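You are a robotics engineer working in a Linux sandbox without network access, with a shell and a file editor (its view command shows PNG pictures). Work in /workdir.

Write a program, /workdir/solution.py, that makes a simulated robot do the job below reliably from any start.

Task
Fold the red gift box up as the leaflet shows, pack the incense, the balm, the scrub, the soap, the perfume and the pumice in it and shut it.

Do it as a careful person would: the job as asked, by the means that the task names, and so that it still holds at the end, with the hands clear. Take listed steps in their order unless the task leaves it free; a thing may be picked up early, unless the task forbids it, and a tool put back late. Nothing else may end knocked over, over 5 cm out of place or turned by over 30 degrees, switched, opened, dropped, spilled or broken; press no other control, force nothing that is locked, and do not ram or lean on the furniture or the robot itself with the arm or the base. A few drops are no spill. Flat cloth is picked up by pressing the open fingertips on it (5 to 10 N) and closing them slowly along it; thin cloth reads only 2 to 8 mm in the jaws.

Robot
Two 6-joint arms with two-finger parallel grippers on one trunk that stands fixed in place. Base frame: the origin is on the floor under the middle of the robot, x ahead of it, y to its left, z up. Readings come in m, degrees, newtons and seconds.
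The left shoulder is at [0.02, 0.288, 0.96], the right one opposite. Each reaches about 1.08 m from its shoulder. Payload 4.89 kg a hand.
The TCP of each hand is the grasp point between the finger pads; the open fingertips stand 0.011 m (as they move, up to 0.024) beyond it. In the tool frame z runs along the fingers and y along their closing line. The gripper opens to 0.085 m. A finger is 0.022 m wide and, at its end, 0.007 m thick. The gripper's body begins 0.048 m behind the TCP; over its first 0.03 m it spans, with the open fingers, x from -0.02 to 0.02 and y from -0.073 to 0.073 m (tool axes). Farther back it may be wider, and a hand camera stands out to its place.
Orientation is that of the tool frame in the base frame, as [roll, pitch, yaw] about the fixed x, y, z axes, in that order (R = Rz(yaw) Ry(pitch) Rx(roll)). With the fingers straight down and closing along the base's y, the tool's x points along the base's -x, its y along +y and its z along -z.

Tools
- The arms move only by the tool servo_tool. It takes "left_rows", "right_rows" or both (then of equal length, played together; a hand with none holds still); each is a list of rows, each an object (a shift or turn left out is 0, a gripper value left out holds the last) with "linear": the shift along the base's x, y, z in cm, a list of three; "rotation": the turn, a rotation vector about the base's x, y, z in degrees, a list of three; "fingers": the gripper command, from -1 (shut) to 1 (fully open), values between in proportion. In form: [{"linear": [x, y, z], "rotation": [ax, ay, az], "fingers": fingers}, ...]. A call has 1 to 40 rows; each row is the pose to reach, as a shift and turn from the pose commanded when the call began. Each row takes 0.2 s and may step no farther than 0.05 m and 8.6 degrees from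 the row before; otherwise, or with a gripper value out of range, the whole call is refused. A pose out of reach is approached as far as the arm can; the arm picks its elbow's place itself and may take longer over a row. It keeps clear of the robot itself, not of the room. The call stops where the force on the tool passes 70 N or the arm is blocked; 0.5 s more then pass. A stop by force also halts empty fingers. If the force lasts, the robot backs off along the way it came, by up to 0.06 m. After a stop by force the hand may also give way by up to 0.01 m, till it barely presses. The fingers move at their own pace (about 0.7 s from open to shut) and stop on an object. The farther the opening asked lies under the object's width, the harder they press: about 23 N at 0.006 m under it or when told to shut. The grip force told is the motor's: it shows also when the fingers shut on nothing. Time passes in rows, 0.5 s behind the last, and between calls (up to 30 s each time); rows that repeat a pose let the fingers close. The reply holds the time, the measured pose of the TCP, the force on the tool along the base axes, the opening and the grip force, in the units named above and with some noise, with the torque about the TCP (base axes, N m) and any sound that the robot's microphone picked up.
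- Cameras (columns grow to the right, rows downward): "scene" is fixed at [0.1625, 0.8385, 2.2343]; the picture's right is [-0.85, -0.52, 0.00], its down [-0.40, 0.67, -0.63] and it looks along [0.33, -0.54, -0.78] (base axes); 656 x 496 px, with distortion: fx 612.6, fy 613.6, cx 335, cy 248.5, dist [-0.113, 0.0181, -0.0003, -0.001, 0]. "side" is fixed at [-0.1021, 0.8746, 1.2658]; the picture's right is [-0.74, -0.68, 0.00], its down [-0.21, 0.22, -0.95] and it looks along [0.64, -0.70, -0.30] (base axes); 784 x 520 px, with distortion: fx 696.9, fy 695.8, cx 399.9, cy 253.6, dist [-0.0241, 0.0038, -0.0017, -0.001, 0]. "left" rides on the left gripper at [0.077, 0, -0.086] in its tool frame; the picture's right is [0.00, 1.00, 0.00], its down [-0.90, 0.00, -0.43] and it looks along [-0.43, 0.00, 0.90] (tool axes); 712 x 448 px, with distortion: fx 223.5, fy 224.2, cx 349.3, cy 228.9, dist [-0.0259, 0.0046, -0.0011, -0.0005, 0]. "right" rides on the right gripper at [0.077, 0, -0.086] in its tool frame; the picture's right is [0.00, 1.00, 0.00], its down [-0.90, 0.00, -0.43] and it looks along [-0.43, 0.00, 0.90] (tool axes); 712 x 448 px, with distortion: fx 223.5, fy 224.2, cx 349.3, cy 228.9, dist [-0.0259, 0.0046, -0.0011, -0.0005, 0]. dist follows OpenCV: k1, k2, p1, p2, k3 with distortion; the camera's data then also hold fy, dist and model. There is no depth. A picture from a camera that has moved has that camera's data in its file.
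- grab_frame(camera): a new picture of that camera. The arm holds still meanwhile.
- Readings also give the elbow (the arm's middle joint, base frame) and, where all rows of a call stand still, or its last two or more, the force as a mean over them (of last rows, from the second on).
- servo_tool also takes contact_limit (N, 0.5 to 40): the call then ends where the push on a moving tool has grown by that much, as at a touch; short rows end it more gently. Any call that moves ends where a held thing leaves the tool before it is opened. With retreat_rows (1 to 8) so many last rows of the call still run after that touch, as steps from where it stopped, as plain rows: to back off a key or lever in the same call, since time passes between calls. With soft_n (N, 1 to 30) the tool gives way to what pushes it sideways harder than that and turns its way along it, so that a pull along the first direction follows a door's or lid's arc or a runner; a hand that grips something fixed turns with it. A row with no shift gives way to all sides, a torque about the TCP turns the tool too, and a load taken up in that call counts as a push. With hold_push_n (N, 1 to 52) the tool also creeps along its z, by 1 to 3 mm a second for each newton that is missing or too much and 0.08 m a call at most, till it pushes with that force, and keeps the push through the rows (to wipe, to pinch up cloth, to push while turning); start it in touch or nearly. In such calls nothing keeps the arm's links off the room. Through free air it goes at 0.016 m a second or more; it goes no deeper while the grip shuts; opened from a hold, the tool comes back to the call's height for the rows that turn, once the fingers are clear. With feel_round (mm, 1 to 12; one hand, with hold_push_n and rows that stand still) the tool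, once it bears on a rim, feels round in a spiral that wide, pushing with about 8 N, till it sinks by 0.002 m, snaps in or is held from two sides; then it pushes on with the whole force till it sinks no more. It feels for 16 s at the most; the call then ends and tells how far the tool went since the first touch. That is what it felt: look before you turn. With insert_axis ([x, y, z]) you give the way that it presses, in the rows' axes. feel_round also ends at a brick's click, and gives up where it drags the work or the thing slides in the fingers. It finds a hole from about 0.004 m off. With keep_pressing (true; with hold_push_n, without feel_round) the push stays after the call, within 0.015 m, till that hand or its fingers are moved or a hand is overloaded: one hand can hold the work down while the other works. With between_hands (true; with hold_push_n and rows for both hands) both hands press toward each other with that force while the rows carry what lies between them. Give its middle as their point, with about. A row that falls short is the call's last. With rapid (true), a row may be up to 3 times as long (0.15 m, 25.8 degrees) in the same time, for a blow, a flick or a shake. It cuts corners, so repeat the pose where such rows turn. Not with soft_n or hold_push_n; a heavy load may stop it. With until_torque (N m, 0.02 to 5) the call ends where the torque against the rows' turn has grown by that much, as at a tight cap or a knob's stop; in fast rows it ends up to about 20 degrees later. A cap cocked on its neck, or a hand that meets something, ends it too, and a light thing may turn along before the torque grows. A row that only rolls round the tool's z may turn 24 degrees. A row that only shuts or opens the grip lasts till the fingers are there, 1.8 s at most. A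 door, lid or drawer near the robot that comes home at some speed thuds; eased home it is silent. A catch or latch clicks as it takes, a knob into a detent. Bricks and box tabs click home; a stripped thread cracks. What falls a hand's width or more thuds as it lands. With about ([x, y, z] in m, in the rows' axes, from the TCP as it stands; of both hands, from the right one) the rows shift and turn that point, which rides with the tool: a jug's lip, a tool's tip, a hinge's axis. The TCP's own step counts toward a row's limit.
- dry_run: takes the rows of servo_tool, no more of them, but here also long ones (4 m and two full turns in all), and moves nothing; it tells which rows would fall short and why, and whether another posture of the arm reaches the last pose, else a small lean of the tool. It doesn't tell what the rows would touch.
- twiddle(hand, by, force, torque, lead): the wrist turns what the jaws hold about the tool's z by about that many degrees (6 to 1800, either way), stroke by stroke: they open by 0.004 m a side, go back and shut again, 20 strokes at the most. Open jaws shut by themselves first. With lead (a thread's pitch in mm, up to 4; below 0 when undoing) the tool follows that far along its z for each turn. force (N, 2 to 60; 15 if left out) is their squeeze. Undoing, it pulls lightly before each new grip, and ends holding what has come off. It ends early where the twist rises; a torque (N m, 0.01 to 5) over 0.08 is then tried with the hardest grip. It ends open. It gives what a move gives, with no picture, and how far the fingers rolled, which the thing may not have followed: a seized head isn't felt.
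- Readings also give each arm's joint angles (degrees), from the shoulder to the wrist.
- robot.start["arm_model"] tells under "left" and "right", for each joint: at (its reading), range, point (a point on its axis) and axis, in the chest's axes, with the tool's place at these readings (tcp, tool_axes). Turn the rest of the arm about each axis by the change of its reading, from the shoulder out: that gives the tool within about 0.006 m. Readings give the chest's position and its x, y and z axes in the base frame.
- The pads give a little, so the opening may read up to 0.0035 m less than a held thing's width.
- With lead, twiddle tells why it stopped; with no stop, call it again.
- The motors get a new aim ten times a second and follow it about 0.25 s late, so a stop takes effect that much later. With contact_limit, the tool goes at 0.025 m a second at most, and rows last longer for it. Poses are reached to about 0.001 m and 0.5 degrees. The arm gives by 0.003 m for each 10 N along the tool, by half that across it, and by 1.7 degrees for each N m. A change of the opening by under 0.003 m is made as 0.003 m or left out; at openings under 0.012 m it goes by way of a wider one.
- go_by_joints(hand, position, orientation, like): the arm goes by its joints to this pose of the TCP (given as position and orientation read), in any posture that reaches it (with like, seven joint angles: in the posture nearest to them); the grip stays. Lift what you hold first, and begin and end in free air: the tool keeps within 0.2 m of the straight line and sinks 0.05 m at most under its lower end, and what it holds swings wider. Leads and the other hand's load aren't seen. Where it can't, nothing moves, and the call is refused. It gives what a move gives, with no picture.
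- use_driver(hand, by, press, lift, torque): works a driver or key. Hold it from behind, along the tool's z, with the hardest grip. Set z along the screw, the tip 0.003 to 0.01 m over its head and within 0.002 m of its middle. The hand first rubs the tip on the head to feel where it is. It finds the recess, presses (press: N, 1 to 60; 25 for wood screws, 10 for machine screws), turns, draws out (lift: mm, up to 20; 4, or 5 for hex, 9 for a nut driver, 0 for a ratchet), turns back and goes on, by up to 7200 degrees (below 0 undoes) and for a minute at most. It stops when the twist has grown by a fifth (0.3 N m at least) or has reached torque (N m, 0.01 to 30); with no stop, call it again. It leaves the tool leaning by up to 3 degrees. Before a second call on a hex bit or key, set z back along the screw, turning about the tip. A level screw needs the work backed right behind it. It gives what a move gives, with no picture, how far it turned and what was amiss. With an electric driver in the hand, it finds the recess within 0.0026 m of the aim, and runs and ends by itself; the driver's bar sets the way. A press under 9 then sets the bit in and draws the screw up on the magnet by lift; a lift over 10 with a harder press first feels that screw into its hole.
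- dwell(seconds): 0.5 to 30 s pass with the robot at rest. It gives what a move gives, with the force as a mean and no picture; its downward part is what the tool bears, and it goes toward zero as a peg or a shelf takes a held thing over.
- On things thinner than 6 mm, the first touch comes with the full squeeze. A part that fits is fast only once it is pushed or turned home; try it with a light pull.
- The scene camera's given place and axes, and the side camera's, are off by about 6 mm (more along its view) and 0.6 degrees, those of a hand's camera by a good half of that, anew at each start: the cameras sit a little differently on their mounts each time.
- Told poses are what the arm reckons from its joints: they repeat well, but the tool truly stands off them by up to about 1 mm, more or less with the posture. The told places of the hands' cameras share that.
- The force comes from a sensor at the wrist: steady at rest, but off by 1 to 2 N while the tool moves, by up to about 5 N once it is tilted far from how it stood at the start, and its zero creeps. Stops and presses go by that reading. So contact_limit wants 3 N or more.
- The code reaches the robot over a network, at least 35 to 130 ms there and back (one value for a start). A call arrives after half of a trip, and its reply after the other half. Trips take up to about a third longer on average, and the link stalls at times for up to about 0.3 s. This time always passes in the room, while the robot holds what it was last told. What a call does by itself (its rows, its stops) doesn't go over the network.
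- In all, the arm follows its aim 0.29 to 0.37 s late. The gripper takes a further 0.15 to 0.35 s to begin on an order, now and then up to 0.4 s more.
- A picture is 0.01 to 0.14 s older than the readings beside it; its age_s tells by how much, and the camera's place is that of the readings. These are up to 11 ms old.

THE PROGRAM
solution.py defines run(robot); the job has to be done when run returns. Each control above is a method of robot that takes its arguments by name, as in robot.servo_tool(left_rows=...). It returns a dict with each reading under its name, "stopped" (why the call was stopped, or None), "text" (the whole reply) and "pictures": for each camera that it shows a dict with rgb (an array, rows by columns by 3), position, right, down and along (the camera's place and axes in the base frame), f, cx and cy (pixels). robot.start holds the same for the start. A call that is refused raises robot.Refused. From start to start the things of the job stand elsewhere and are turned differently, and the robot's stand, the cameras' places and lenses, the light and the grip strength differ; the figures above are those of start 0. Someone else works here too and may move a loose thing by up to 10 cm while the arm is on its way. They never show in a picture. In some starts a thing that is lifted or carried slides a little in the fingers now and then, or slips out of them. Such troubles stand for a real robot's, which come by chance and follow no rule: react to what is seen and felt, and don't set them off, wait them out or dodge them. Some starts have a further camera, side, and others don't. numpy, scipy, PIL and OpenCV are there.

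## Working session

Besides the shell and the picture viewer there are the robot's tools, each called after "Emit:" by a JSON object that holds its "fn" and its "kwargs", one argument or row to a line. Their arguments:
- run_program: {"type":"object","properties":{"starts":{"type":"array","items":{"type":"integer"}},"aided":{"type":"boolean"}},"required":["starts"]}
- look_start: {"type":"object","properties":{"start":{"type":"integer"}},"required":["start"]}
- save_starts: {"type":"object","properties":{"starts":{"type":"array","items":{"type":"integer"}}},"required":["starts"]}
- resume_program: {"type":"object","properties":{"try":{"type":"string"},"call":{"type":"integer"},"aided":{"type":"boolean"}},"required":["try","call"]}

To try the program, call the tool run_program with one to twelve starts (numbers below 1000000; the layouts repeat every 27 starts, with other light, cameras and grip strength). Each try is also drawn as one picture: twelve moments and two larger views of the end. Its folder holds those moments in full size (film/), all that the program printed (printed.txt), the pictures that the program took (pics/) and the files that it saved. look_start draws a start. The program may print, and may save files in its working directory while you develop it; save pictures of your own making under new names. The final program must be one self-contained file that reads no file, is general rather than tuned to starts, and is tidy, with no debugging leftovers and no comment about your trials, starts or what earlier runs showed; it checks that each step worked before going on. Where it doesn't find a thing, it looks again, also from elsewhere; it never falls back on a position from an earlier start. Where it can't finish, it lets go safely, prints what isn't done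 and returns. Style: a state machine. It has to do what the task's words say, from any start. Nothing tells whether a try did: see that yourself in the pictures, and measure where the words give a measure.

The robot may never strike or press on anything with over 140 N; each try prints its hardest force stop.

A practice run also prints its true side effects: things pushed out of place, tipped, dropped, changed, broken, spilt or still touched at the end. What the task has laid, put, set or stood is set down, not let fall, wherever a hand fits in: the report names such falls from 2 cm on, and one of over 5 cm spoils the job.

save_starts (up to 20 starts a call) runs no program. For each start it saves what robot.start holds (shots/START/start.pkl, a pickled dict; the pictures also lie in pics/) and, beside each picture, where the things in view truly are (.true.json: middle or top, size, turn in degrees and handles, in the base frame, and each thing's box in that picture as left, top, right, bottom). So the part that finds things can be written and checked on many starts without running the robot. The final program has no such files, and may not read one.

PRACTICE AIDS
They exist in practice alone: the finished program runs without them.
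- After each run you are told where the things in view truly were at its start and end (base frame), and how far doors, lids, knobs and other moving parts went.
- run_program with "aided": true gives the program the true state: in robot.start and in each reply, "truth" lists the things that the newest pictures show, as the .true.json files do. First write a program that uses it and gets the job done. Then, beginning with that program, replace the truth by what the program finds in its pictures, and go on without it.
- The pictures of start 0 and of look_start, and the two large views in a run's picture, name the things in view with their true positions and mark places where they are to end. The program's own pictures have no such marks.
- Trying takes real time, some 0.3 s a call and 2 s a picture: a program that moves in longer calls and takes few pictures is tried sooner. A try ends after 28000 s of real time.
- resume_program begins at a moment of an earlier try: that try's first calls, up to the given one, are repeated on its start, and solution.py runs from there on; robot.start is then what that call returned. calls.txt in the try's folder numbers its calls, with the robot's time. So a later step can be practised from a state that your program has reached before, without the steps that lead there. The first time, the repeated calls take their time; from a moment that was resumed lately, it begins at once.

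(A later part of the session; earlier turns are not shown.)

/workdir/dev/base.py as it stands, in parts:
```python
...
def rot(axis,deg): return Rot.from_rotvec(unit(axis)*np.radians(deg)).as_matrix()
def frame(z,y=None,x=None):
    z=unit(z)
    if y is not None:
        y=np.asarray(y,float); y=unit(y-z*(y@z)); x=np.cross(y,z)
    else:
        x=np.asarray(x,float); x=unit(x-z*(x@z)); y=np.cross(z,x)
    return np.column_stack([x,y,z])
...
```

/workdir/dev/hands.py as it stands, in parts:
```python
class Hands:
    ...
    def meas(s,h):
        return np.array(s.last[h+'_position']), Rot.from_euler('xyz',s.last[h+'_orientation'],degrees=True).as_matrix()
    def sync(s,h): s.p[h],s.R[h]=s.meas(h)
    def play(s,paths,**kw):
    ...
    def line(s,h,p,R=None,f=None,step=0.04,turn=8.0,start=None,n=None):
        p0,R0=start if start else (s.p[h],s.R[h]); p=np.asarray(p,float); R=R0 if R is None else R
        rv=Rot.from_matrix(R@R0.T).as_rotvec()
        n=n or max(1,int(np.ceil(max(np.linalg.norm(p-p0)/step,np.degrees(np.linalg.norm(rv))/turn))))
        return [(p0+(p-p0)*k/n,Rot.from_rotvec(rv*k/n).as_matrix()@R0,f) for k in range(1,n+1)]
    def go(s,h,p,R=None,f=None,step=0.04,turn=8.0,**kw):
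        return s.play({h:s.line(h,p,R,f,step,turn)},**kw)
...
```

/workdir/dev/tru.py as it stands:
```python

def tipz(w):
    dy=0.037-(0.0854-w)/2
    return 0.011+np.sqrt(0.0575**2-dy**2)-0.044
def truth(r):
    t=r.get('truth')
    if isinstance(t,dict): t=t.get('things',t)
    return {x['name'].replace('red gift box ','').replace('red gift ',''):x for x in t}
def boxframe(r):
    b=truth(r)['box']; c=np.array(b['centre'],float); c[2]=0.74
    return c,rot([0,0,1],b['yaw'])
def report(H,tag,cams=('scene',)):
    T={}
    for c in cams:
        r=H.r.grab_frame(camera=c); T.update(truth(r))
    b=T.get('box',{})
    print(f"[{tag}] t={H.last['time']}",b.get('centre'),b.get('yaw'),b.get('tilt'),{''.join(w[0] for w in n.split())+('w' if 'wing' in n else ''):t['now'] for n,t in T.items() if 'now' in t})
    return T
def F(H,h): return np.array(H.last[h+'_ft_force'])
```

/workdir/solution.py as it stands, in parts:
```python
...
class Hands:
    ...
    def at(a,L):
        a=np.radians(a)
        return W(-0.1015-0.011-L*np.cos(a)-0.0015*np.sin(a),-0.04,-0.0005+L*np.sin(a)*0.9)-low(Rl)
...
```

Emit:
{"fn": "run_program", "kwargs": {
  "starts": [10],
  "aided": true
}}

```text
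start 10: the program ran to its end; ended at 70 s after 35 calls; force stops 0; side effects: gift set is still touched; picture: runs/007_start10/film.png
truly, at the start (base frame, m): red gift box middle [0.757, -0.048, 0.741], turned -178.0 degrees; incense middle [0.99, 0.283, 0.751], turned -175.0 degrees; red gift box inside top [0.757, -0.05, 0.743], turned -178.0 degrees; balm middle [0.769, 0.198, 0.751], turned 155.0 degrees; scrub middle [0.847, 0.362, 0.751], turned -80.0 degrees; soap middle [0.67, -0.426, 0.75], turned 157.0 degrees; perfume middle [0.789, -0.487, 0.751], turned -99.0 degrees; pumice middle [1.013, -0.375, 0.749], turned 123.0 degrees; red gift box right lid wing middle [0.648, -0.262, 0.741], turned to 0.0 degrees (shut 90.0, open 0.0); red gift box right back ear middle [0.635, -0.158, 0.741], turned to 0.0 degrees (shut 90.0, open 0.0); red gift box right front ear middle [0.628, 0.055, 0.741], turned to -0.0 degrees (shut 90.0, open 0.0); red gift box lid flap middle [0.767, -0.352, 0.741], turned to 0.0 degrees (shut 90.0, open 0.0); red gift box lid middle [0.764, -0.255, 0.741], turned to 0.0 degrees (shut 90.0, open 0.0); red gift box inner wall middle [0.752, 0.113, 0.741], turned to -0.0 degrees (shut 90.0, open 0.0); red gift box wall top middle [0.753, 0.086, 0.741], turned to -0.0 degrees (shut 90.0, open 0.0); red gift box back wall middle [0.761, -0.154, 0.741], turned to -0.0 degrees (shut 90.0, open 0.0)
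truly, at the end (base frame, m): red gift box middle [0.757, -0.044, 0.741], turned -177.0 degrees; incense middle [0.99, 0.283, 0.751], turned -175.0 degrees; red gift box inside top [0.757, -0.046, 0.743], turned -177.0 degrees; balm middle [0.769, 0.198, 0.751], turned 155.0 degrees; scrub middle [0.847, 0.362, 0.751], turned -80.0 degrees; perfume middle [0.789, -0.487, 0.751], turned -99.0 degrees; pumice middle [1.013, -0.375, 0.749], turned 123.0 degrees; red gift box back wall middle [0.762, -0.15, 0.741], turned to 0.1 degrees (shut 90.0, open 0.0); red gift box left side middle [0.883, -0.038, 0.742], turned to 0.0 degrees (shut 90.0, open 0.0); red gift box left front ear middle [0.878, 0.069, 0.742], turned to -0.0 degrees (shut 90.0, open 0.0); red gift box right back ear middle [0.636, -0.155, 0.742], turned to 0.1 degrees (shut 90.0, open 0.0); red gift box right side middle [0.631, -0.05, 0.742], turned to 0.2 degrees (shut 90.0, open 0.0); red gift box lid middle [0.766, -0.251, 0.742], turned to -0.1 degrees (shut 90.0, open 0.0); red gift box left back ear middle [0.888, -0.144, 0.742], turned to 0.1 degrees (shut 90.0, open 0.0); red gift box right lid wing middle [0.651, -0.259, 0.742], turned to 0.0 degrees (shut 90.0, open 0.0); red gift box front wall middle [0.753, 0.062, 0.742], turned to 0.1 degrees (shut 90.0, open 0.0)
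truly, parts that move: red gift box right lid wing turns from 90 (shut) to 0 (open) degrees: 0 at the start, 0 to 0 on the way, 0 at the end; red gift box right back ear turns from 90 (shut) to 0 (open) degrees: 0 at the start, 0 to 0.1 on the way, 0.1 at the end; red gift box right front ear turns from 90 (shut) to 0 (open) degrees: -0 at the start, -0 to -0 on the way, -0 at the end; red gift box lid flap turns from 90 (shut) to 0 (open) degrees: 0 at the start, 0 to 0 on the way, 0 at the end; red gift box lid turns from 90 (shut) to 0 (open) degrees: 0 at the start, -0.1 to 0 on the way, -0.1 at the end; red gift box inner wall turns from 90 (shut) to 0 (open) degrees: -0 at the start, -0 to -0 on the way, -0 at the end; red gift box wall top turns from 90 (shut) to 0 (open) degrees: -0 at the start, -0 to -0 on the way, -0 at the end; red gift box back wall turns from 90 (shut) to 0 (open) degrees: -0 at the start, -0 to 0.1 on the way, 0.1 at the end
-2.4 -6.  21.8] [0.759, -0.046, 0.741] 0.0
0.002 [-0.1627 -0.0406 -0.0015] [6.16, -0.02, 0.78] [-3.  -5.1 22.1] [0.758, -0.045, 0.741] 0.0
0.005 [-0.1617 -0.0419 -0.0013] [10.12, 2.33, 0.38] [-3.8 -4.6 22.6] [0.758, -0.045, 0.741] 0.0
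4 [-0.1614 -0.0418  0.0016] [9.55, 3.03, -0.38] [-4.3 -4.7 22.8] [0.757, -0.045, 0.741] 3.3
8 [-0.1607 -0.0422  0.0041] [9.06, 3.05, -1.61] [-4.4 -4.4 22.6] [0.757, -0.045, 0.741] 6.3
12 [-0.1603 -0.0422  0.0058] [9.17, 2.82, -1.52] [-4.7 -4.4 22.7] [0.757, -0.045, 0.741] 8.3
16 [-0.1596 -0.0427  0.0086] [9.73, 2.9, -1.53] [-4.9 -4.2 22.8] [0.757, -0.044, 0.741] 11.6
20 [-0.156  -0.0398  0.0117] [4.12, 0.92, -0.5] [-4.5 -3.7 22.3] [0.757, -0.044, 0.741] 0.0
30 [-0.1528 -0.0392  0.0185] [-1.02, -0.42, -0.02] [-4.4 -3.5 22.3] [0.757, -0.044, 0.741] 0.0
40 [-0.1486 -0.0398  0.0238] [-1.1, -0.14, -0.23] [-4.4 -3.4 22.2] [0.757, -0.044, 0.741] 0.0
50 [-0.1434 -0.0398  0.0287] [-0.77, -0.52, -0.32] [-4.  -3.4 22.3] [0.757, -0.044, 0.741] 0.0
60 [-0.1372 -0.0393  0.0328] [-0.34, -0.47, 0.23] [-4.3 -3.3 22.2] [0.757, -0.044, 0.741] 0.0
70 [-0.13   -0.04    0.0357] [-0.8, -0.48, 0.12] [-3.9 -3.1 22.2] [0.757, -0.044, 0.741] 0.0
80 [-0.1228 -0.0401  0.0376] [-0.65, -0.27, -0.09] [-3.8 -3.1 22. ] [0.757, -0.044, 0.741] 0.0
90 [-0.115  -0.0398  0.0387] [-0.64, -0.33, -0.15] [-3.6 -2.9 22.2] [0.757, -0.044, 0.741] 0.0
[90] t=44.3 [0.757, -0.044, 0.741] -177.0 0 {'bw': 0.1, 'ls': 0.0, 'lfe': -0.0, 'rbe': 0.1, 'rs': 0.2, 'fw': 0.1, 'l': -0.1, 'lbe': 0.1}
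back [-0.119  -0.0395  0.0385] [-1.15, -0.29, 0.13] [-3.8 -2.9 22.1] [0.757, -0.044, 0.741] 0.0
back [-0.1227 -0.0398  0.0378] [-1.31, -0.51, 0.08] [-3.3 -2.9 22. ] [0.757, -0.044, 0.741] 0.0
back [-0.1265 -0.0398  0.0382] [-0.92, -0.54, -0.12] [-3.4 -2.7 22.1] [0.757, -0.044, 0.741] 0.0
back [-0.1311 -0.0398  0.0385] [-0.97, -0.28, 0.33] [-3.3 -2.9 22. ] [0.757, -0.044, 0.741] 0.0
back [-0.1351 -0.0397  0.0382] [-0.66, -0.34, 0.09] [-3.2 -2.8 21.9] [0.757, -0.044, 0.741] 0.0
back [-0.1389 -0.0395  0.0385] [-1.03, -0.21, 0.31] [-3.1 -2.5 22.1] [0.757, -0.044, 0.741] 0.0
back [-0.1425 -0.0395  0.0382] [-1.02, -0.67, -0.06] [-3.3 -2.5 21.8] [0.757, -0.044, 0.741] 0.0
back [-0.147  -0.0397  0.0379] [-1.25, -0.6, 0.09] [-3.1 -2.5 22. ] [0.757, -0.044, 0.741] 0.0
[rel] t=59.2 [0.757, -0.044, 0.741] -177.0 0 {'bw': 0.1, 'ls': 0.0, 'lfe': -0.0, 'rbe': 0.1, 'rs': 0.2, 'l': -0.1, 'lbe': 0.1, 'rlww': 0.0}
10 s [-0.147  -0.0397  0.0379] [-1.27, -0.54, 0.08] [-2.8 -2.2 22. ] [0.757, -0.044, 0.741] 0.0
```

```bash
cd /workdir && cat $(ls -d runs/* | tail -1)/printed.txt | cut -c1-150
```

```text
STOP stopped in row 9 (right hand): the force on the tool changed by as much as was asked; the commanded pose now lies on the row's line, as far along
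touch [ 0.7194 -0.11    0.7413] [0.9 0.  2.2]
STOP stopped in row 9 (left hand): the force on the tool changed by as much as was asked; the commanded pose now lies on the row's line, as far along 
touch [ 0.9224 -0.0021  0.7385] [-0.1 -0.1  1.8]
[a] t=11.8 [0.758, -0.046, 0.741] -178.0 0 {'ls': 0.0, 'bw': 0.1, 'lfe': -0.0, 'rbe': 0.1, 'rs': 0.1, 'l': -0.1, 'lbe': 0.1, 'rlww': 0.0}
[-1.  -0.3  0.2] [ 0.9242 -0.0019  0.7393]
free [-0.1674 -0.0399 -0.0013] [-0.35, -0.47, 1.2] [-2.4 -6.  21.8] [0.759, -0.046, 0.741] 0.0
0.002 [-0.1627 -0.0406 -0.0015] [6.16, -0.02, 0.78] [-3.  -5.1 22.1] [0.758, -0.045, 0.741] 0.0
0.005 [-0.1617 -0.0419 -0.0013] [10.12, 2.33, 0.38] [-3.8 -4.6 22.6] [0.758, -0.045, 0.741] 0.0
4 [-0.1614 -0.0418  0.0016] [9.55, 3.03, -0.38] [-4.3 -4.7 22.8] [0.757, -0.045, 0.741] 3.3
8 [-0.1607 -0.0422  0.0041] [9.06, 3.05, -1.61] [-4.4 -4.4 22.6] [0.757, -0.045, 0.741] 6.3
12 [-0.1603 -0.0422  0.0058] [9.17, 2.82, -1.52] [-4.7 -4.4 22.7] [0.757, -0.045, 0.741] 8.3
16 [-0.1596 -0.0427  0.0086] [9.73, 2.9, -1.53] [-4.9 -4.2 22.8] [0.757, -0.044, 0.741] 11.6
20 [-0.156  -0.0398  0.0117] [4.12, 0.92, -0.5] [-4.5 -3.7 22.3] [0.757, -0.044, 0.741] 0.0
30 [-0.1528 -0.0392  0.0185] [-1.02, -0.42, -0.02] [-4.4 -3.5 22.3] [0.757, -0.044, 0.741] 0.0
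40 [-0.1486 -0.0398  0.0238] [-1.1, -0.14, -0.23] [-4.4 -3.4 22.2] [0.757, -0.044, 0.741] 0.0
50 [-0.1434 -0.0398  0.0287] [-0.77, -0.52, -0.32] [-4.  -3.4 22.3] [0.757, -0.044, 0.741] 0.0
60 [-0.1372 -0.0393  0.0328] [-0.34, -0.47, 0.23] [-4.3 -3.3 22.2] [0.757, -0.044, 0.741] 0.0
70 [-0.13   -0.04    0.0357] [-0.8, -0.48, 0.12] [-3.9 -3.1 22.2] [0.757, -0.044, 0.741] 0.0
80 [-0.1228 -0.0401  0.0376] [-0.65, -0.27, -0.09] [-3.8 -3.1 22. ] [0.757, -0.044, 0.741] 0.0
90 [-0.115  -0.0398  0.0387] [-0.64, -0.33, -0.15] [-3.6 -2.9 22.2] [0.757, -0.044, 0.741] 0.0
[90] t=44.3 [0.757, -0.044, 0.741] -177.0 0 {'bw': 0.1, 'ls': 0.0, 'lfe': -0.0, 'rbe': 0.1, 'rs': 0.2, 'fw': 0.1, 'l': -0.1, 'lbe': 0.1}
back [-0.119  -0.0395  0.0385] [-1.15, -0.29, 0.13] [-3.8 -2.9 22.1] [0.757, -0.044, 0.741] 0.0
back [-0.1227 -0.0398  0.0378] [-1.31, -0.51, 0.08] [-3.3 -2.9 22. ] [0.757, -0.044, 0.741] 0.0
back [-0.1265 -0.0398  0.0382] [-0.92, -0.54, -0.12] [-3.4 -2.7 22.1] [0.757, -0.044, 0.741] 0.0
back [-0.1311 -0.0398  0.0385] [-0.97, -0.28, 0.33] [-3.3 -2.9 22. ] [0.757, -0.044, 0.741] 0.0
back [-0.1351 -0.0397  0.0382] [-0.66, -0.34, 0.09] [-3.2 -2.8 21.9] [0.757, -0.044, 0.741] 0.0
back [-0.1389 -0.0395  0.0385] [-1.03, -0.21, 0.31] [-3.1 -2.5 22.1] [0.757, -0.044, 0.741] 0.0
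back [-0.1425 -0.0395  0.0382] [-1.02, -0.67, -0.06] [-3.3 -2.5 21.8] [0.757, -0.044, 0.741] 0.0
back [-0.147  -0.0397  0.0379] [-1.25, -0.6, 0.09] [-3.1 -2.5 22. ] [0.757, -0.044, 0.741] 0.0
[rel] t=59.2 [0.757, -0.044, 0.741] -177.0 0 {'bw': 0.1, 'ls': 0.0, 'lfe': -0.0, 'rbe': 0.1, 'rs': 0.2, 'l': -0.1, 'lbe': 0.1, 'rlww': 0.0}
10 s [-0.147  -0.0397  0.0379] [-1.27, -0.54, 0.08] [-2.8 -2.2 22. ] [0.757, -0.044, 0.741] 0.0
```

```bash
cd /workdir && cat > dev/e3.py <<'E'
def run(robot):
    H=Hands(robot)
    c,B=boxframe(robot.start)
    W=lambda u,v,z: c+B@np.array([u,v,z])
    U,V,Z=B.T
    T=tipz(0)
    Rr=frame(-Z*np.cos(0.6)-V*np.sin(0.6),x=U)
    def low(R):
        s=-np.sign(R[2,1]); return R[:,2]*T+R[:,1]*s*0.007
    def pose(th,ph,m=0.012,gap=0):
        t,p=np.radians(th),np.radians(ph); L=0.0495
        d=U*np.cos(t)+Z*np.sin(t); n=U*np.sin(t)-Z*np.cos(t); a=U*np.cos(p)+Z*np.sin(p); f=U*np.sin(p)-Z*np.cos(p)
        P=W(0.1015,-0.04,0.0015)+n*0.0015+(L*d-m*a if ph>th else (L-m)*d)
        R=frame(-a,y=-V)
        return P+f*(0.011+gap)+a*T,R,0.0
    p,R,_=pose(-10,45,gap=0.01)
    H.play({'right':H.line('right',W(0.0,0.05,0.02)-low(Rr),Rr,0.0),'left':H.line('left',p+U*0.02+Z*0.1,R,0.0)})
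    H.go('right',W(0.0,0.05,-0.005)-low(Rr),step=0.003,contact_limit=5)
    H.play({'right':[(H.p['right'],H.R['right'],None)]*10},hold_push_n=15,keep_pressing=True)
    H.go('left',p+U*0.02); H.go('left',p)
    report(H,'a',('left',))
    def st(tag):
        T=truth(H.last); print(tag,np.array(H.last.get('left_mean force'))@B,T['box']['centre'],T['box']['tilt'],[T.get(k,{}).get('now') for k in ('right side','right front ear','right back ear')])
    ph=lambda th: np.interp(th,[0,20,90,130,180],[45,45,80,90,100])
    cur=-10
    def to(th):
        nonlocal cur
        n=max(1,int(abs(th-cur)/4+0.99))
        l=[pose(t,ph(t)) for t in np.linspace(cur,th,n+1)[1:]]
        H.play({'left':l+[l[-1]]*4}); cur=th; st(th)
    for th in (-5,5,10,15,20,30,20,10,0,-5,30,45,60,45,30,15,0,60,75,90,75,60,45,30,15,90,105,120,90,60,45,120,150,120,90,60,30):
        to(th)
    report(H,'rel',('left','side'))
    for k in range(2):
        H.last=robot.dwell(seconds=15); st('15 s')
E
cat dev/base.py dev/hands.py dev/tru.py dev/e3.py > solution.py
```

```text
(no output)
```

Emit:
{"fn": "run_program", "kwargs": {
  "starts": [10],
  "aided": true
}}

```text
start 10: the program ran to its end; ended at 137 s after 47 calls; force stops 0; side effects: gift set is still touched; picture: runs/008_start10/film.png
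truly, at the start (base frame, m): red gift box middle [0.757, -0.048, 0.741], turned -178.0 degrees; incense middle [0.99, 0.283, 0.751], turned -175.0 degrees; red gift box inside top [0.757, -0.05, 0.743], turned -178.0 degrees; balm middle [0.769, 0.198, 0.751], turned 155.0 degrees; scrub middle [0.847, 0.362, 0.751], turned -80.0 degrees; soap middle [0.67, -0.426, 0.75], turned 157.0 degrees; perfume middle [0.789, -0.487, 0.751], turned -99.0 degrees; pumice middle [1.013, -0.375, 0.749], turned 123.0 degrees; red gift box right lid wing middle [0.648, -0.262, 0.741], turned to 0.0 degrees (shut 90.0, open 0.0); red gift box right back ear middle [0.635, -0.158, 0.741], turned to 0.0 degrees (shut 90.0, open 0.0); red gift box right front ear middle [0.628, 0.055, 0.741], turned to -0.0 degrees (shut 90.0, open 0.0); red gift box lid flap middle [0.767, -0.352, 0.741], turned to 0.0 degrees (shut 90.0, open 0.0); red gift box lid middle [0.764, -0.255, 0.741], turned to 0.0 degrees (shut 90.0, open 0.0); red gift box inner wall middle [0.752, 0.113, 0.741], turned to -0.0 degrees (shut 90.0, open 0.0); red gift box wall top middle [0.753, 0.086, 0.741], turned to -0.0 degrees (shut 90.0, open 0.0); red gift box back wall middle [0.761, -0.154, 0.741], turned to -0.0 degrees (shut 90.0, open 0.0)
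truly, at the end (base frame, m): red gift box middle [0.76, -0.043, 0.741], turned -179.0 degrees; incense middle [0.99, 0.283, 0.751], turned -175.0 degrees; red gift box inside top [0.76, -0.045, 0.743], turned -179.0 degrees; balm middle [0.769, 0.198, 0.751], turned 155.0 degrees; scrub middle [0.847, 0.362, 0.751], turned -80.0 degrees; perfume middle [0.789, -0.487, 0.751], turned -99.0 degrees; pumice middle [1.013, -0.375, 0.749], turned 123.0 degrees; red gift box back wall middle [0.761, -0.149, 0.741], turned to 0.1 degrees (shut 90.0, open 0.0); red gift box right side middle [0.652, -0.045, 0.765], turned to 75.8 degrees (shut 90.0, open 0.0); red gift box right front ear middle [0.65, 0.063, 0.765], turned to -1.0 degrees (shut 90.0, open 0.0); red gift box right back ear middle [0.653, -0.15, 0.765], turned to -1.1 degrees (shut 90.0, open 0.0); red gift box left back ear middle [0.887, -0.147, 0.742], turned to 0.1 degrees (shut 90.0, open 0.0); red gift box left side middle [0.886, -0.041, 0.742], turned to 0.1 degrees (shut 90.0, open 0.0); red gift box lid middle [0.763, -0.25, 0.742], turned to -0.1 degrees (shut 90.0, open 0.0); red gift box front wall middle [0.758, 0.063, 0.742], turned to -0.0 degrees (shut 90.0, open 0.0); red gift box wall top middle [0.758, 0.091, 0.742], turned to -0.0 degrees (shut 90.0, open 0.0)
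truly, parts that move: red gift box right lid wing turns from 90 (shut) to 0 (open) degrees: 0 at the start, 0 to 0 on the way, 0 at the end; red gift box right back ear turns from 90 (shut) to 0 (open) degrees: 0 at the start, -12.6 to 0 on the way, -1.1 at the end; red gift box right front ear turns from 90 (shut) to 0 (open) degrees: -0 at the start, -12.6 to -0 on the way, -1 at the end; red gift box lid flap turns from 90 (shut) to 0 (open) degrees: 0 at the start, 0 to 0 on the way, 0 at the end; red gift box lid turns from 90 (shut) to 0 (open) degrees: 0 at the start, -0.1 to 0 on the way, -0.1 at the end; red gift box inner wall turns from 90 (shut) to 0 (open) degrees: -0 at the start, -0 to -0 on the way, -0 at the end; red gift box wall top turns from 90 (shut) to 0 (open) degrees: -0 at the start, -0 to -0 on the way, -0 at the end; red gift box back wall turns from 90 (shut) to 0 (open) degrees: -0 at the start, -0 to 0.1 on the way, 0.1 at the end
 -0.0, 0.0]
20 [ 0.3996  1.1267 -0.61  ] [0.759, -0.044, 0.741] 0 [15.1, -0.0, 0.0]
10 [-1.0526  1.3776  0.87  ] [0.759, -0.044, 0.741] 0 [8.6, -0.0, 0.0]
0 [-1.1662  1.5617  0.98  ] [0.759, -0.044, 0.741] 0 [8.6, -0.0, 0.0]
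-5 [-1.0521  1.6777  0.98  ] [0.759, -0.044, 0.741] 0 [8.6, -0.0, 0.0]
30 [ 3.9052 -0.2064 -2.43  ] [0.759, -0.044, 0.741] 0 [22.9, -0.0, 0.0]
45 [ 4.5932 -0.5606 -1.44  ] [0.76, -0.044, 0.741] 0 [38.4, -0.0, 0.0]
60 [ 4.1679  0.1546 -0.44  ] [0.76, -0.044, 0.741] 0 [53.7, -0.0, 0.0]
45 [ 0.4411  0.0246 -0.1   ] [0.76, -0.044, 0.741] 0 [39.9, -0.0, 0.0]
30 [-1.059   0.9075  0.75  ] [0.76, -0.044, 0.741] 0 [25.4, -0.0, 0.0]
15 [-1.1006  1.1491  0.61  ] [0.76, -0.044, 0.741] 0 [25.4, -0.0, 0.0]
0 [-0.8704  1.1511  0.83  ] [0.76, -0.044, 0.741] 0 [25.4, -0.0, 0.0]
60 [ 2.8044  1.2229 -1.19  ] [0.76, -0.044, 0.741] 0 [53.8, -0.0, 0.0]
75 [ 3.7425  0.5797 -0.47  ] [0.76, -0.043, 0.741] 0 [67.7, -0.0, 0.0]
90 [3.8146 0.6373 0.    ] [0.76, -0.043, 0.741] 0 [80.8, -0.0, 0.0]
75 [ 0.8764  0.1695 -0.75  ] [0.76, -0.043, 0.741] 0 [68.7, -0.0, 0.0]
60 [0.3034 0.3796 0.59  ] [0.76, -0.043, 0.741] 0 [54.8, -0.0, 0.0]
45 [-0.7825  1.088   0.6   ] [0.76, -0.043, 0.741] 0 [40.8, -0.0, 0.0]
30 [-0.8544  1.3206  0.56  ] [0.76, -0.043, 0.741] 0 [40.8, -0.0, 0.0]
15 [-1.2174  1.2432  0.63  ] [0.76, -0.043, 0.741] 0 [40.8, -0.0, 0.0]
90 [3.4168 0.421  1.04  ] [0.76, -0.043, 0.741] 0 [81.6, -0.0, 0.0]
105 [3.8965 0.4043 1.51  ] [0.76, -0.043, 0.741] 0 [96.7, -0.0, 0.0]
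120 [2.9914 0.8461 2.76  ] [0.76, -0.043, 0.741] 0 [111.6, -0.0, 0.0]
90 [ 0.8556 -1.0005 -0.12  ] [0.76, -0.043, 0.741] 0 [83.1, -0.0, 0.0]
60 [-0.7803  0.5776  0.77  ] [0.76, -0.043, 0.741] 0 [58.8, -0.0, 0.0]
45 [-0.7251  0.7257  0.76  ] [0.76, -0.043, 0.741] 0 [58.8, -0.0, 0.0]
120 [ 2.9409 -0.3128  2.85  ] [0.76, -0.043, 0.741] 0 [112.3, -0.0, 0.0]
150 [ 5.2111 -1.4928  9.35  ] [0.76, -0.043, 0.741] 0 [140.7, -12.6, -12.6]
120 [ 1.4476 -0.3808  0.03  ] [0.76, -0.043, 0.741] 0 [114.1, -1.1, -1.1]
90 [0.3995 0.2662 0.38  ] [0.76, -0.043, 0.741] 0 [83.9, -1.1, -1.1]
60 [-0.9598  0.0235  0.63  ] [0.76, -0.043, 0.741] 0 [75.8, -1.1, -1.1]
30 [-0.9815  0.8348  0.84  ] [0.76, -0.043, 0.741] 0 [75.8, -1.0, -1.1]
[rel] t=105.9 [0.76, -0.043, 0.741] -179.0 0 {'bw': 0.1, 'rs': 75.8, 'rfe': -1.0, 'rbe': -1.1, 'lbe': 0.1, 'ls': 0.1, 'l': -0.1, 'fw': -0.0}
15 s [-0.9129  0.7923  0.78  ] [0.76, -0.043, 0.741] 0 [75.8, -1.0, -1.1]
15 s [-0.8929  0.7916  0.8   ] [0.76, -0.043, 0.741] 0 [75.8, -1.0, -1.1]
```

```bash
cd /workdir && cat $(ls -d runs/* | tail -1)/printed.txt | cut -c1-150
```

```text
STOP stopped in row 9 (right hand): the force on the tool changed by as much as was asked; the commanded pose now lies on the row's line, as far along
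[a] t=10.0 [0.758, -0.045, 0.741] -178.0 0 {'bw': 0.1, 'rs': 0.1, 'rfe': -0.0, 'lbe': 0.0, 'rbe': 0.0, 'ls': 0.0, 'l': -0.1, 'fw': 0.0}
-5 [-1.0164  1.2662  0.44  ] [0.758, -0.045, 0.741] 0 [0.1, -0.0, 0.0]
5 [-0.3127  1.3617  0.07  ] [0.758, -0.045, 0.741] 0 [1.3, -0.0, 0.0]
10 [ 0.7391  1.3951 -1.45  ] [0.759, -0.045, 0.741] 0 [6.0, -0.0, 0.0]
15 [ 1.8176 -0.6738 -2.2   ] [0.759, -0.045, 0.741] 0 [9.3, -0.0, 0.0]
20 [ 1.3286 -0.6368 -3.32  ] [0.759, -0.045, 0.741] 0 [14.2, -0.0, 0.0]
30 [ 2.8946 -0.4913 -3.3   ] [0.759, -0.044, 0.741] 0 [23.3, -0.0, 0.0]
20 [ 0.3996  1.1267 -0.61  ] [0.759, -0.044, 0.741] 0 [15.1, -0.0, 0.0]
10 [-1.0526  1.3776  0.87  ] [0.759, -0.044, 0.741] 0 [8.6, -0.0, 0.0]
0 [-1.1662  1.5617  0.98  ] [0.759, -0.044, 0.741] 0 [8.6, -0.0, 0.0]
-5 [-1.0521  1.6777  0.98  ] [0.759, -0.044, 0.741] 0 [8.6, -0.0, 0.0]
30 [ 3.9052 -0.2064 -2.43  ] [0.759, -0.044, 0.741] 0 [22.9, -0.0, 0.0]
45 [ 4.5932 -0.5606 -1.44  ] [0.76, -0.044, 0.741] 0 [38.4, -0.0, 0.0]
60 [ 4.1679  0.1546 -0.44  ] [0.76, -0.044, 0.741] 0 [53.7, -0.0, 0.0]
45 [ 0.4411  0.0246 -0.1   ] [0.76, -0.044, 0.741] 0 [39.9, -0.0, 0.0]
30 [-1.059   0.9075  0.75  ] [0.76, -0.044, 0.741] 0 [25.4, -0.0, 0.0]
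15 [-1.1006  1.1491  0.61  ] [0.76, -0.044, 0.741] 0 [25.4, -0.0, 0.0]
0 [-0.8704  1.1511  0.83  ] [0.76, -0.044, 0.741] 0 [25.4, -0.0, 0.0]
60 [ 2.8044  1.2229 -1.19  ] [0.76, -0.044, 0.741] 0 [53.8, -0.0, 0.0]
75 [ 3.7425  0.5797 -0.47  ] [0.76, -0.043, 0.741] 0 [67.7, -0.0, 0.0]
90 [3.8146 0.6373 0.    ] [0.76, -0.043, 0.741] 0 [80.8, -0.0, 0.0]
75 [ 0.8764  0.1695 -0.75  ] [0.76, -0.043, 0.741] 0 [68.7, -0.0, 0.0]
60 [0.3034 0.3796 0.59  ] [0.76, -0.043, 0.741] 0 [54.8, -0.0, 0.0]
45 [-0.7825  1.088   0.6   ] [0.76, -0.043, 0.741] 0 [40.8, -0.0, 0.0]
30 [-0.8544  1.3206  0.56  ] [0.76, -0.043, 0.741] 0 [40.8, -0.0, 0.0]
15 [-1.2174  1.2432  0.63  ] [0.76, -0.043, 0.741] 0 [40.8, -0.0, 0.0]
90 [3.4168 0.421  1.04  ] [0.76, -0.043, 0.741] 0 [81.6, -0.0, 0.0]
105 [3.8965 0.4043 1.51  ] [0.76, -0.043, 0.741] 0 [96.7, -0.0, 0.0]
120 [2.9914 0.8461 2.76  ] [0.76, -0.043, 0.741] 0 [111.6, -0.0, 0.0]
90 [ 0.8556 -1.0005 -0.12  ] [0.76, -0.043, 0.741] 0 [83.1, -0.0, 0.0]
60 [-0.7803  0.5776  0.77  ] [0.76, -0.043, 0.741] 0 [58.8, -0.0, 0.0]
45 [-0.7251  0.7257  0.76  ] [0.76, -0.043, 0.741] 0 [58.8, -0.0, 0.0]
120 [ 2.9409 -0.3128  2.85  ] [0.76, -0.043, 0.741] 0 [112.3, -0.0, 0.0]
150 [ 5.2111 -1.4928  9.35  ] [0.76, -0.043, 0.741] 0 [140.7, -12.6, -12.6]
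120 [ 1.4476 -0.3808  0.03  ] [0.76, -0.043, 0.741] 0 [114.1, -1.1, -1.1]
90 [0.3995 0.2662 0.38  ] [0.76, -0.043, 0.741] 0 [83.9, -1.1, -1.1]
60 [-0.9598  0.0235  0.63  ] [0.76, -0.043, 0.741] 0 [75.8, -1.1, -1.1]
30 [-0.9815  0.8348  0.84  ] [0.76, -0.043, 0.741] 0 [75.8, -1.0, -1.1]
[rel] t=105.9 [0.76, -0.043, 0.741] -179.0 0 {'bw': 0.1, 'rs': 75.8, 'rfe': -1.0, 'rbe': -1.1, 'lbe': 0.1, 'ls': 0.1, 'l': -0.1, 'fw': -0.0}
15 s [-0.9129  0.7923  0.78  ] [0.76, -0.043, 0.741] 0 [75.8, -1.0, -1.1]
15 s [-0.8929  0.7916  0.8   ] [0.76, -0.043, 0.741] 0 [75.8, -1.0, -1.1]
```

```bash
cd /workdir
cat > dev/kin.py <<'E'
import pickle, numpy as np
from scipy.spatial.transform import Rotation as Rot
AM=pickle.load(open('/workdir/shots/0/start.pkl','rb'))['arm_model']
IDX=[0,1,3,4,5,6]
class Kin:
    def __init__(s,h):
        m=AM[h]; s.at=np.array(m['at'])[IDX]; s.pt=np.array(m['point'])[IDX]+[0,0,0.96]; s.ax=np.array(m['axis'])[IDX]
        s.ax/=np.linalg.norm(s.ax,axis=1)[:,None]; s.rng=np.array(m['range'])[IDX]; s.tcp=np.array(m['tcp'])+[0,0,0.96]; s.R=np.array(m['tool_axes']).T
    def fk(s,q):
        R=np.eye(3); t=np.zeros(3); pts=[];axs=[]
        for i in range(6):
            pts.append(R@s.pt[i]+t); axs.append(R@s.ax[i])
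            Ri=Rot.from_rotvec(s.ax[i]*np.radians(q[i]-s.at[i])).as_matrix()
            t=t+R@(s.pt[i]-Ri@s.pt[i]); R=R@Ri
        return R@s.tcp+t,R@s.R,np.array(pts),np.array(axs)
    def ik(s,p,R,q=None):
        q=np.array(s.at if q is None else q,float)
        for it in range(60):
            p0,R0,pts,axs=s.fk(q)
            e=np.r_[p-p0,0.3*Rot.from_matrix(R@R0.T).as_rotvec()]
            if np.linalg.norm(e)<1e-4: break
            J=np.vstack([np.cross(axs,p0-pts).T,0.3*axs.T])
            d=np.degrees(J.T@np.linalg.solve(J@J.T+1e-4*np.eye(6),e)); d*=min(1,15/np.abs(d).max())
            q=np.clip(q+d,s.rng[:,0],s.rng[:,1])
        return q,np.linalg.norm(e)
if __name__=='__main__':
    np.set_printoptions(precision=3,suppress=True)
    k=Kin('left'); R=np.diag([-1.,1,-1])
    for x in (0.8,0.85,0.88,0.9,0.92):
        print(x,[ (y,round(k.ik(np.array([x,y,0.765]),R)[0][2])) for y in (0.2,0.1,0.05,0,-0.05,-0.1)])
E
python3 dev/kin.py
cat > dev/e4.py <<'E'
class Job:
    def __init__(s,robot):
        s.H=Hands(robot); s.r=robot; s.locate()
    def locate(s):
        T=truth(s.H.last); b=T['box']; s.c=np.array(b['centre'][:2]+[0.74])
        yaw=b['yaw']
        s.B=rot([0,0,1],yaw); s.U,s.V,s.Z=s.B.T
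    def W(s,u,v,z): return s.c+s.B@np.array([u,v,z])
    def st(s,tag,h=None):
        T=truth(s.H.last); b=T.get('box',{})
        f=s.H.last.get(f'{h}_mean force') or s.H.last.get(f'{h}_ft_force')
        print(f"[{tag}] t={s.H.last['time']}",'' if h is None else np.round(np.array(f)@s.B,1),b.get('centre'),b.get('yaw'),b.get('tilt'),' '.join(''.join(w[0] for w in n.split())+'='+str(t['now']) for n,t in sorted(T.items()) if 'now' in t and abs(t['now'])>0.7),s.H.last.get('sound',''))
def corner(R,w=0.0):
    """from the TCP to the lowest point of the fingertips"""
    sx=-np.sign(R[2,0]) if abs(R[2,0])>0.01 else 0; sy=-np.sign(R[2,1]) if abs(R[2,1])>0.01 else 0
    return R[:,2]*tipz(w)+R[:,0]*sx*0.011+R[:,1]*sy*(0.007+w/2)
def run(robot):
    J=Job(robot); H=J.H; W=J.W; U,V,Z=J.U,J.V,J.Z
    # drag with the open right hand
    R=frame(-Z,x=U); p=W(0,0.05,0.01)-R[:,2]*tipz(0.085)
    H.go('right',p+Z*0.05,R,0.085); H.go('right',p)
    H.go('right',p-Z*0.015,step=0.003,contact_limit=5)
    print('card top',H.meas('right')[0]+R[:,2]*tipz(0.085))
    H.play({'right':[(H.p['right'],R,None)]*6},hold_push_n=8); H.sync('right')
    J.st('pressed','right')
    Rz=rot(Z,-5); p0=H.p['right']; p1=J.c+np.array([-0.025,0.02,0])+Rz@(p0-J.c)
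    H.play({'right':H.line('right',p1,Rz@R,step=0.004)},hold_push_n=8); H.sync('right')
    J.st('dragged','right')
    H.go('right',H.p['right']+Z*0.04)
    J.locate(); U,V,Z=J.U,J.V,J.Z
    Rr=frame(-Z*np.cos(0.6)-V*np.sin(0.6),x=U)
    H.go('right',W(-0.02,-0.01,0.015)-corner(Rr),Rr,0.0)
    H.go('right',W(-0.02,-0.01,-0.005)-corner(Rr),step=0.003,contact_limit=5)
    H.play({'right':[(H.p['right'],H.R['right'],None)]*10},hold_push_n=30,keep_pressing=True)
    J.locate(); J.st('held','right')
    def pose(th,L,rel=6,side=0,dz=0.0):
        t=np.radians(th); a=np.radians(th+rel)
        E=W(-0.1015-L*np.cos(t)+0.0015*np.sin(t),-0.03,0.0015+L*np.sin(t)+0.0015*np.cos(t)+dz)
        up=Z*np.cos(a)+U*np.sin(a); n=-U*np.cos(a)+Z*np.sin(a)
        R=frame(-up,x=-V)
        return E+n*0.007+up*(tipz(0)-0.0035),R,0.0
    p,R,_=pose(0,0.056)
    H.go('left',p+Z*0.08-U*0.0,R,0.0); H.go('left',p+Z*0.005)
    report(H,'a',('left',))
    def to(l,tag): H.play({'left':l+[l[-1]]*2}); J.st(tag,'left'); print('   ',(H.meas('left')[0]-l[-1][0])@J.B)
    to([pose(0,0.056)],'down')
    to([pose(0,L) for L in (0.053,0.050,0.048,0.046,0.0445)],'preload')
    for a in range(0,40,8): to([pose(a+k,0.0445) for k in (2,4,6,8)],a+8)
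    to([pose(40,0.06)],'off')
    report(H,'rel',('left','side'))
E
cat dev/base.py dev/hands.py dev/tru.py dev/e4.py > solution.py
```

```text
0.8 [(0.2, 72), (0.1, 63), (0.05, 57), (0, 50), (-0.05, 40), (-0.1, 26)]
0.85 [(0.2, 59), (0.1, 49), (0.05, 42), (0, 32), (-0.05, 14), (-0.1, 2)]
0.88 [(0.2, 50), (0.1, 39), (0.05, 29), (0, 12), (-0.05, 2), (-0.1, 2)]
0.9 [(0.2, 43), (0.1, 29), (0.05, 16), (0, 2), (-0.05, 2), (-0.1, 2)]
0.92 [(0.2, 35), (0.1, 16), (0.05, 2), (0, 2), (-0.05, 2), (-0.1, 2)]
```

Emit:
{"fn": "run_program", "kwargs": {
  "starts": [3],
  "aided": true
}}

```text
start 3: the program ran to its end; ended at 36 s after 22 calls; force stops 0; side effects: gift set is still touched; picture: runs/009_start3/film.png
truly, at the start (base frame, m): red gift box middle [0.755, 0.047, 0.741], turned -175.0 degrees; incense middle [1.02, 0.349, 0.751], turned 4.0 degrees; red gift box inside top [0.755, 0.045, 0.743], turned -175.0 degrees; balm middle [0.828, 0.366, 0.751], turned 72.0 degrees; scrub middle [0.908, 0.261, 0.751], turned 23.0 degrees; soap middle [0.93, -0.348, 0.75], turned -129.0 degrees; perfume middle [0.732, -0.415, 0.751], turned -44.0 degrees; pumice middle [0.83, -0.407, 0.749], turned -4.0 degrees; red gift box right lid wing middle [0.658, -0.173, 0.741], turned to 0.0 degrees (shut 90.0, open 0.0); red gift box lid flap middle [0.782, -0.256, 0.741], turned to 0.0 degrees (shut 90.0, open 0.0); red gift box right back ear middle [0.639, -0.069, 0.741], turned to 0.0 degrees (shut 90.0, open 0.0); red gift box lid middle [0.773, -0.159, 0.741], turned to 0.0 degrees (shut 90.0, open 0.0); red gift box right front ear middle [0.62, 0.143, 0.741], turned to -0.0 degrees (shut 90.0, open 0.0); red gift box inner wall middle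 [0.741, 0.208, 0.741], turned to -0.0 degrees (shut 90.0, open 0.0); red gift box back wall middle [0.764, -0.059, 0.741], turned to -0.0 degrees (shut 90.0, open 0.0); red gift box wall top middle [0.743, 0.181, 0.741], turned to -0.0 degrees (shut 90.0, open 0.0)
truly, at the end (base frame, m): red gift box middle [0.739, 0.067, 0.741], turned -177.0 degrees; incense middle [1.02, 0.349, 0.751], turned 4.0 degrees; red gift box inside top [0.739, 0.065, 0.743], turned -177.0 degrees; balm middle [0.828, 0.366, 0.751], turned 72.0 degrees; scrub middle [0.908, 0.261, 0.751], turned 23.0 degrees; soap middle [0.93, -0.348, 0.75], turned -129.0 degrees; perfume middle [0.732, -0.415, 0.751], turned -44.0 degrees; pumice middle [0.83, -0.407, 0.749], turned -4.0 degrees; red gift box left side middle [0.865, 0.074, 0.741], turned to 0.1 degrees (shut 90.0, open 0.0); red gift box left front ear middle [0.858, 0.181, 0.742], turned to 0.0 degrees (shut 90.0, open 0.0); red gift box front wall middle [0.732, 0.173, 0.741], turned to 0.0 degrees (shut 90.0, open 0.0); red gift box back wall middle [0.745, -0.04, 0.741], turned to 0.1 degrees (shut 90.0, open 0.0); red gift box wall top middle [0.731, 0.2, 0.742], turned to -0.0 degrees (shut 90.0, open 0.0); red gift box left back ear middle [0.871, -0.032, 0.742], turned to 0.1 degrees (shut 90.0, open 0.0); red gift box right side middle [0.613, 0.059, 0.742], turned to 0.1 degrees (shut 90.0, open 0.0); red gift box inner wall middle [0.729, 0.228, 0.742], turned to -0.0 degrees (shut 90.0, open 0.0)
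truly, parts that move: red gift box right lid wing turns from 90 (shut) to 0 (open) degrees: 0 at the start, 0 to 0 on the way, 0 at the end; red gift box lid flap turns from 90 (shut) to 0 (open) degrees: 0 at the start, 0 to 0 on the way, 0 at the end; red gift box right back ear turns from 90 (shut) to 0 (open) degrees: 0 at the start, 0 to 0.1 on the way, 0.1 at the end; red gift box lid turns from 90 (shut) to 0 (open) degrees: 0 at the start, 0 to 0 on the way, 0 at the end; red gift box right front ear turns from 90 (shut) to 0 (open) degrees: -0 at the start, -0 to -0 on the way, -0 at the end; red gift box inner wall turns from 90 (shut) to 0 (open) degrees: -0 at the start, -0 to -0 on the way, -0 at the end; red gift box back wall turns from 90 (shut) to 0 (open) degrees: -0 at the start, -0 to 0.1 on the way, 0.1 at the end; red gift box wall top turns from 90 (shut) to 0 (open) degrees: -0 at the start, -0 to -0 on the way, -0 at the end
STOP stopped in row 6 (right hand): the force on the tool changed by as much as was asked; the commanded pose now lies on the row's line, as far along as the tool got
card top [ 0.7591 -0.0028  0.7425]
[pressed] t=7.4 [2.  0.7 7.7] [0.755, 0.047, 0.741] -175.0 0  
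[dragged] t=9.8 [-3.3  1.6  8. ] [0.737, 0.058, 0.741] -177.0 0  
STOP stopped in row 6 (right hand): the force on the tool changed by as much as was asked; the commanded pose now lies on the row's line, as far along as the tool got
short right 0.007315736463268761 ger_force: 24.4
right_joint angles: [16.7, 58.8, 0.0, 68.0, 136.2, 56.4, 16.4]
right_elbow: [0.406, -0.3088, 1.1801]
right joints allow a turn about the tool's z of: [150.0, -190.0]
chest position: [-0.0008, -0.0003, 0.96]
chest axes: [[1.0, 0.0, 0.0008], [0.0, 1.0, 0.0003], [-0.0008, -0.0003, 1.0]]
[held] t=16.9 [-0.3  8.4 23.1] [0.739, 0.065, 0.741] -177.0 0  
[a] t=22.0 [0.739, 0.066, 0.741] -177.0 0 {'ls': 0.1, 'lfe': -0.0, 'fw': 0.0, 'bw': 0.1, 'wt': -0.0, 'lbe': 0.1, 'rs': 0.1, 'iw': -0.0}
[down] t=23.3 [-0.1  0.  -0.5] [0.739, 0.066, 0.741] -177.0 0  
    [-0.0001 -0.0004 -0.    ]
[preload] t=25.3 [-7.8 -0.1 -1. ] [0.739, 0.066, 0.741] -177.0 0 ls=1.1 
    [-0.002   0.0001  0.001 ]
[8] t=27.2 [-8.4  0.3 -1.8] [0.739, 0.066, 0.741] -177.0 0 ls=8.1 
    [-0.0022 -0.0003  0.0005]
[16] t=29.0 [ 0.1 -0.4  0.3] [0.739, 0.066, 0.741] -177.0 0  
    [ 0.0003 -0.0006  0.0002]
[24] t=30.8 [-0.2 -0.5  0.1] [0.739, 0.066, 0.741] -177.0 0  
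    [-0.0001 -0.0001  0.0004]
[32] t=32.7 [ 0.5 -0.4 -0.5] [0.739, 0.066, 0.741] -177.0 0  
    [ 0.0003 -0.0006 -0.0002]
[40] t=34.5 [-12.2  -1.2   6.9] [0.739, 0.066, 0.741] -177.0 0  
    [-0.0036 -0.0013  0.0041]
[off] t=35.7 [ 0.3 -0.2 -0.1] [0.739, 0.067, 0.741] -177.0 0  
    [ 0.0001 -0.0004  0.0008]
[rel] t=35.7 [0.739, 0.067, 0.741] -177.0 0 {'ls': 0.1, 'lfe': 0.0, 'fw': 0.0, 'bw': 0.1, 'wt': -0.0, 'lbe': 0.1, 'rs': 0.1, 'iw': -0.0}
```

```bash
cd /workdir && cat $(ls -d runs/* | tail -1)/printed.txt | cut -c1-200
```

```text
STOP stopped in row 6 (right hand): the force on the tool changed by as much as was asked; the commanded pose now lies on the row's line, as far along as the tool got
card top [ 0.7591 -0.0028  0.7425]
[pressed] t=7.4 [2.  0.7 7.7] [0.755, 0.047, 0.741] -175.0 0  
[dragged] t=9.8 [-3.3  1.6  8. ] [0.737, 0.058, 0.741] -177.0 0  
STOP stopped in row 6 (right hand): the force on the tool changed by as much as was asked; the commanded pose now lies on the row's line, as far along as the tool got
short right 0.007315736463268761 ger_force: 24.4
right_joint angles: [16.7, 58.8, 0.0, 68.0, 136.2, 56.4, 16.4]
right_elbow: [0.406, -0.3088, 1.1801]
right joints allow a turn about the tool's z of: [150.0, -190.0]
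chest position: [-0.0008, -0.0003, 0.96]
chest axes: [[1.0, 0.0, 0.0008], [0.0, 1.0, 0.0003], [-0.0008, -0.0003, 1.0]]
[held] t=16.9 [-0.3  8.4 23.1] [0.739, 0.065, 0.741] -177.0 0  
[a] t=22.0 [0.739, 0.066, 0.741] -177.0 0 {'ls': 0.1, 'lfe': -0.0, 'fw': 0.0, 'bw': 0.1, 'wt': -0.0, 'lbe': 0.1, 'rs': 0.1, 'iw': -0.0}
[down] t=23.3 [-0.1  0.  -0.5] [0.739, 0.066, 0.741] -177.0 0  
    [-0.0001 -0.0004 -0.    ]
[preload] t=25.3 [-7.8 -0.1 -1. ] [0.739, 0.066, 0.741] -177.0 0 ls=1.1 
    [-0.002   0.0001  0.001 ]
[8] t=27.2 [-8.4  0.3 -1.8] [0.739, 0.066, 0.741] -177.0 0 ls=8.1 
    [-0.0022 -0.0003  0.0005]
[16] t=29.0 [ 0.1 -0.4  0.3] [0.739, 0.066, 0.741] -177.0 0  
    [ 0.0003 -0.0006  0.0002]
[24] t=30.8 [-0.2 -0.5  0.1] [0.739, 0.066, 0.741] -177.0 0  
    [-0.0001 -0.0001  0.0004]
[32] t=32.7 [ 0.5 -0.4 -0.5] [0.739, 0.066, 0.741] -177.0 0  
    [ 0.0003 -0.0006 -0.0002]
[40] t=34.5 [-12.2  -1.2   6.9] [0.739, 0.066, 0.741] -177.0 0  
    [-0.0036 -0.0013  0.0041]
[off] t=35.7 [ 0.3 -0.2 -0.1] [0.739, 0.067, 0.741] -177.0 0  
    [ 0.0001 -0.0004  0.0008]
[rel] t=35.7 [0.739, 0.067, 0.741] -177.0 0 {'ls': 0.1, 'lfe': 0.0, 'fw': 0.0, 'bw': 0.1, 'wt': -0.0, 'lbe': 0.1, 'rs': 0.1, 'iw': -0.0}
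```

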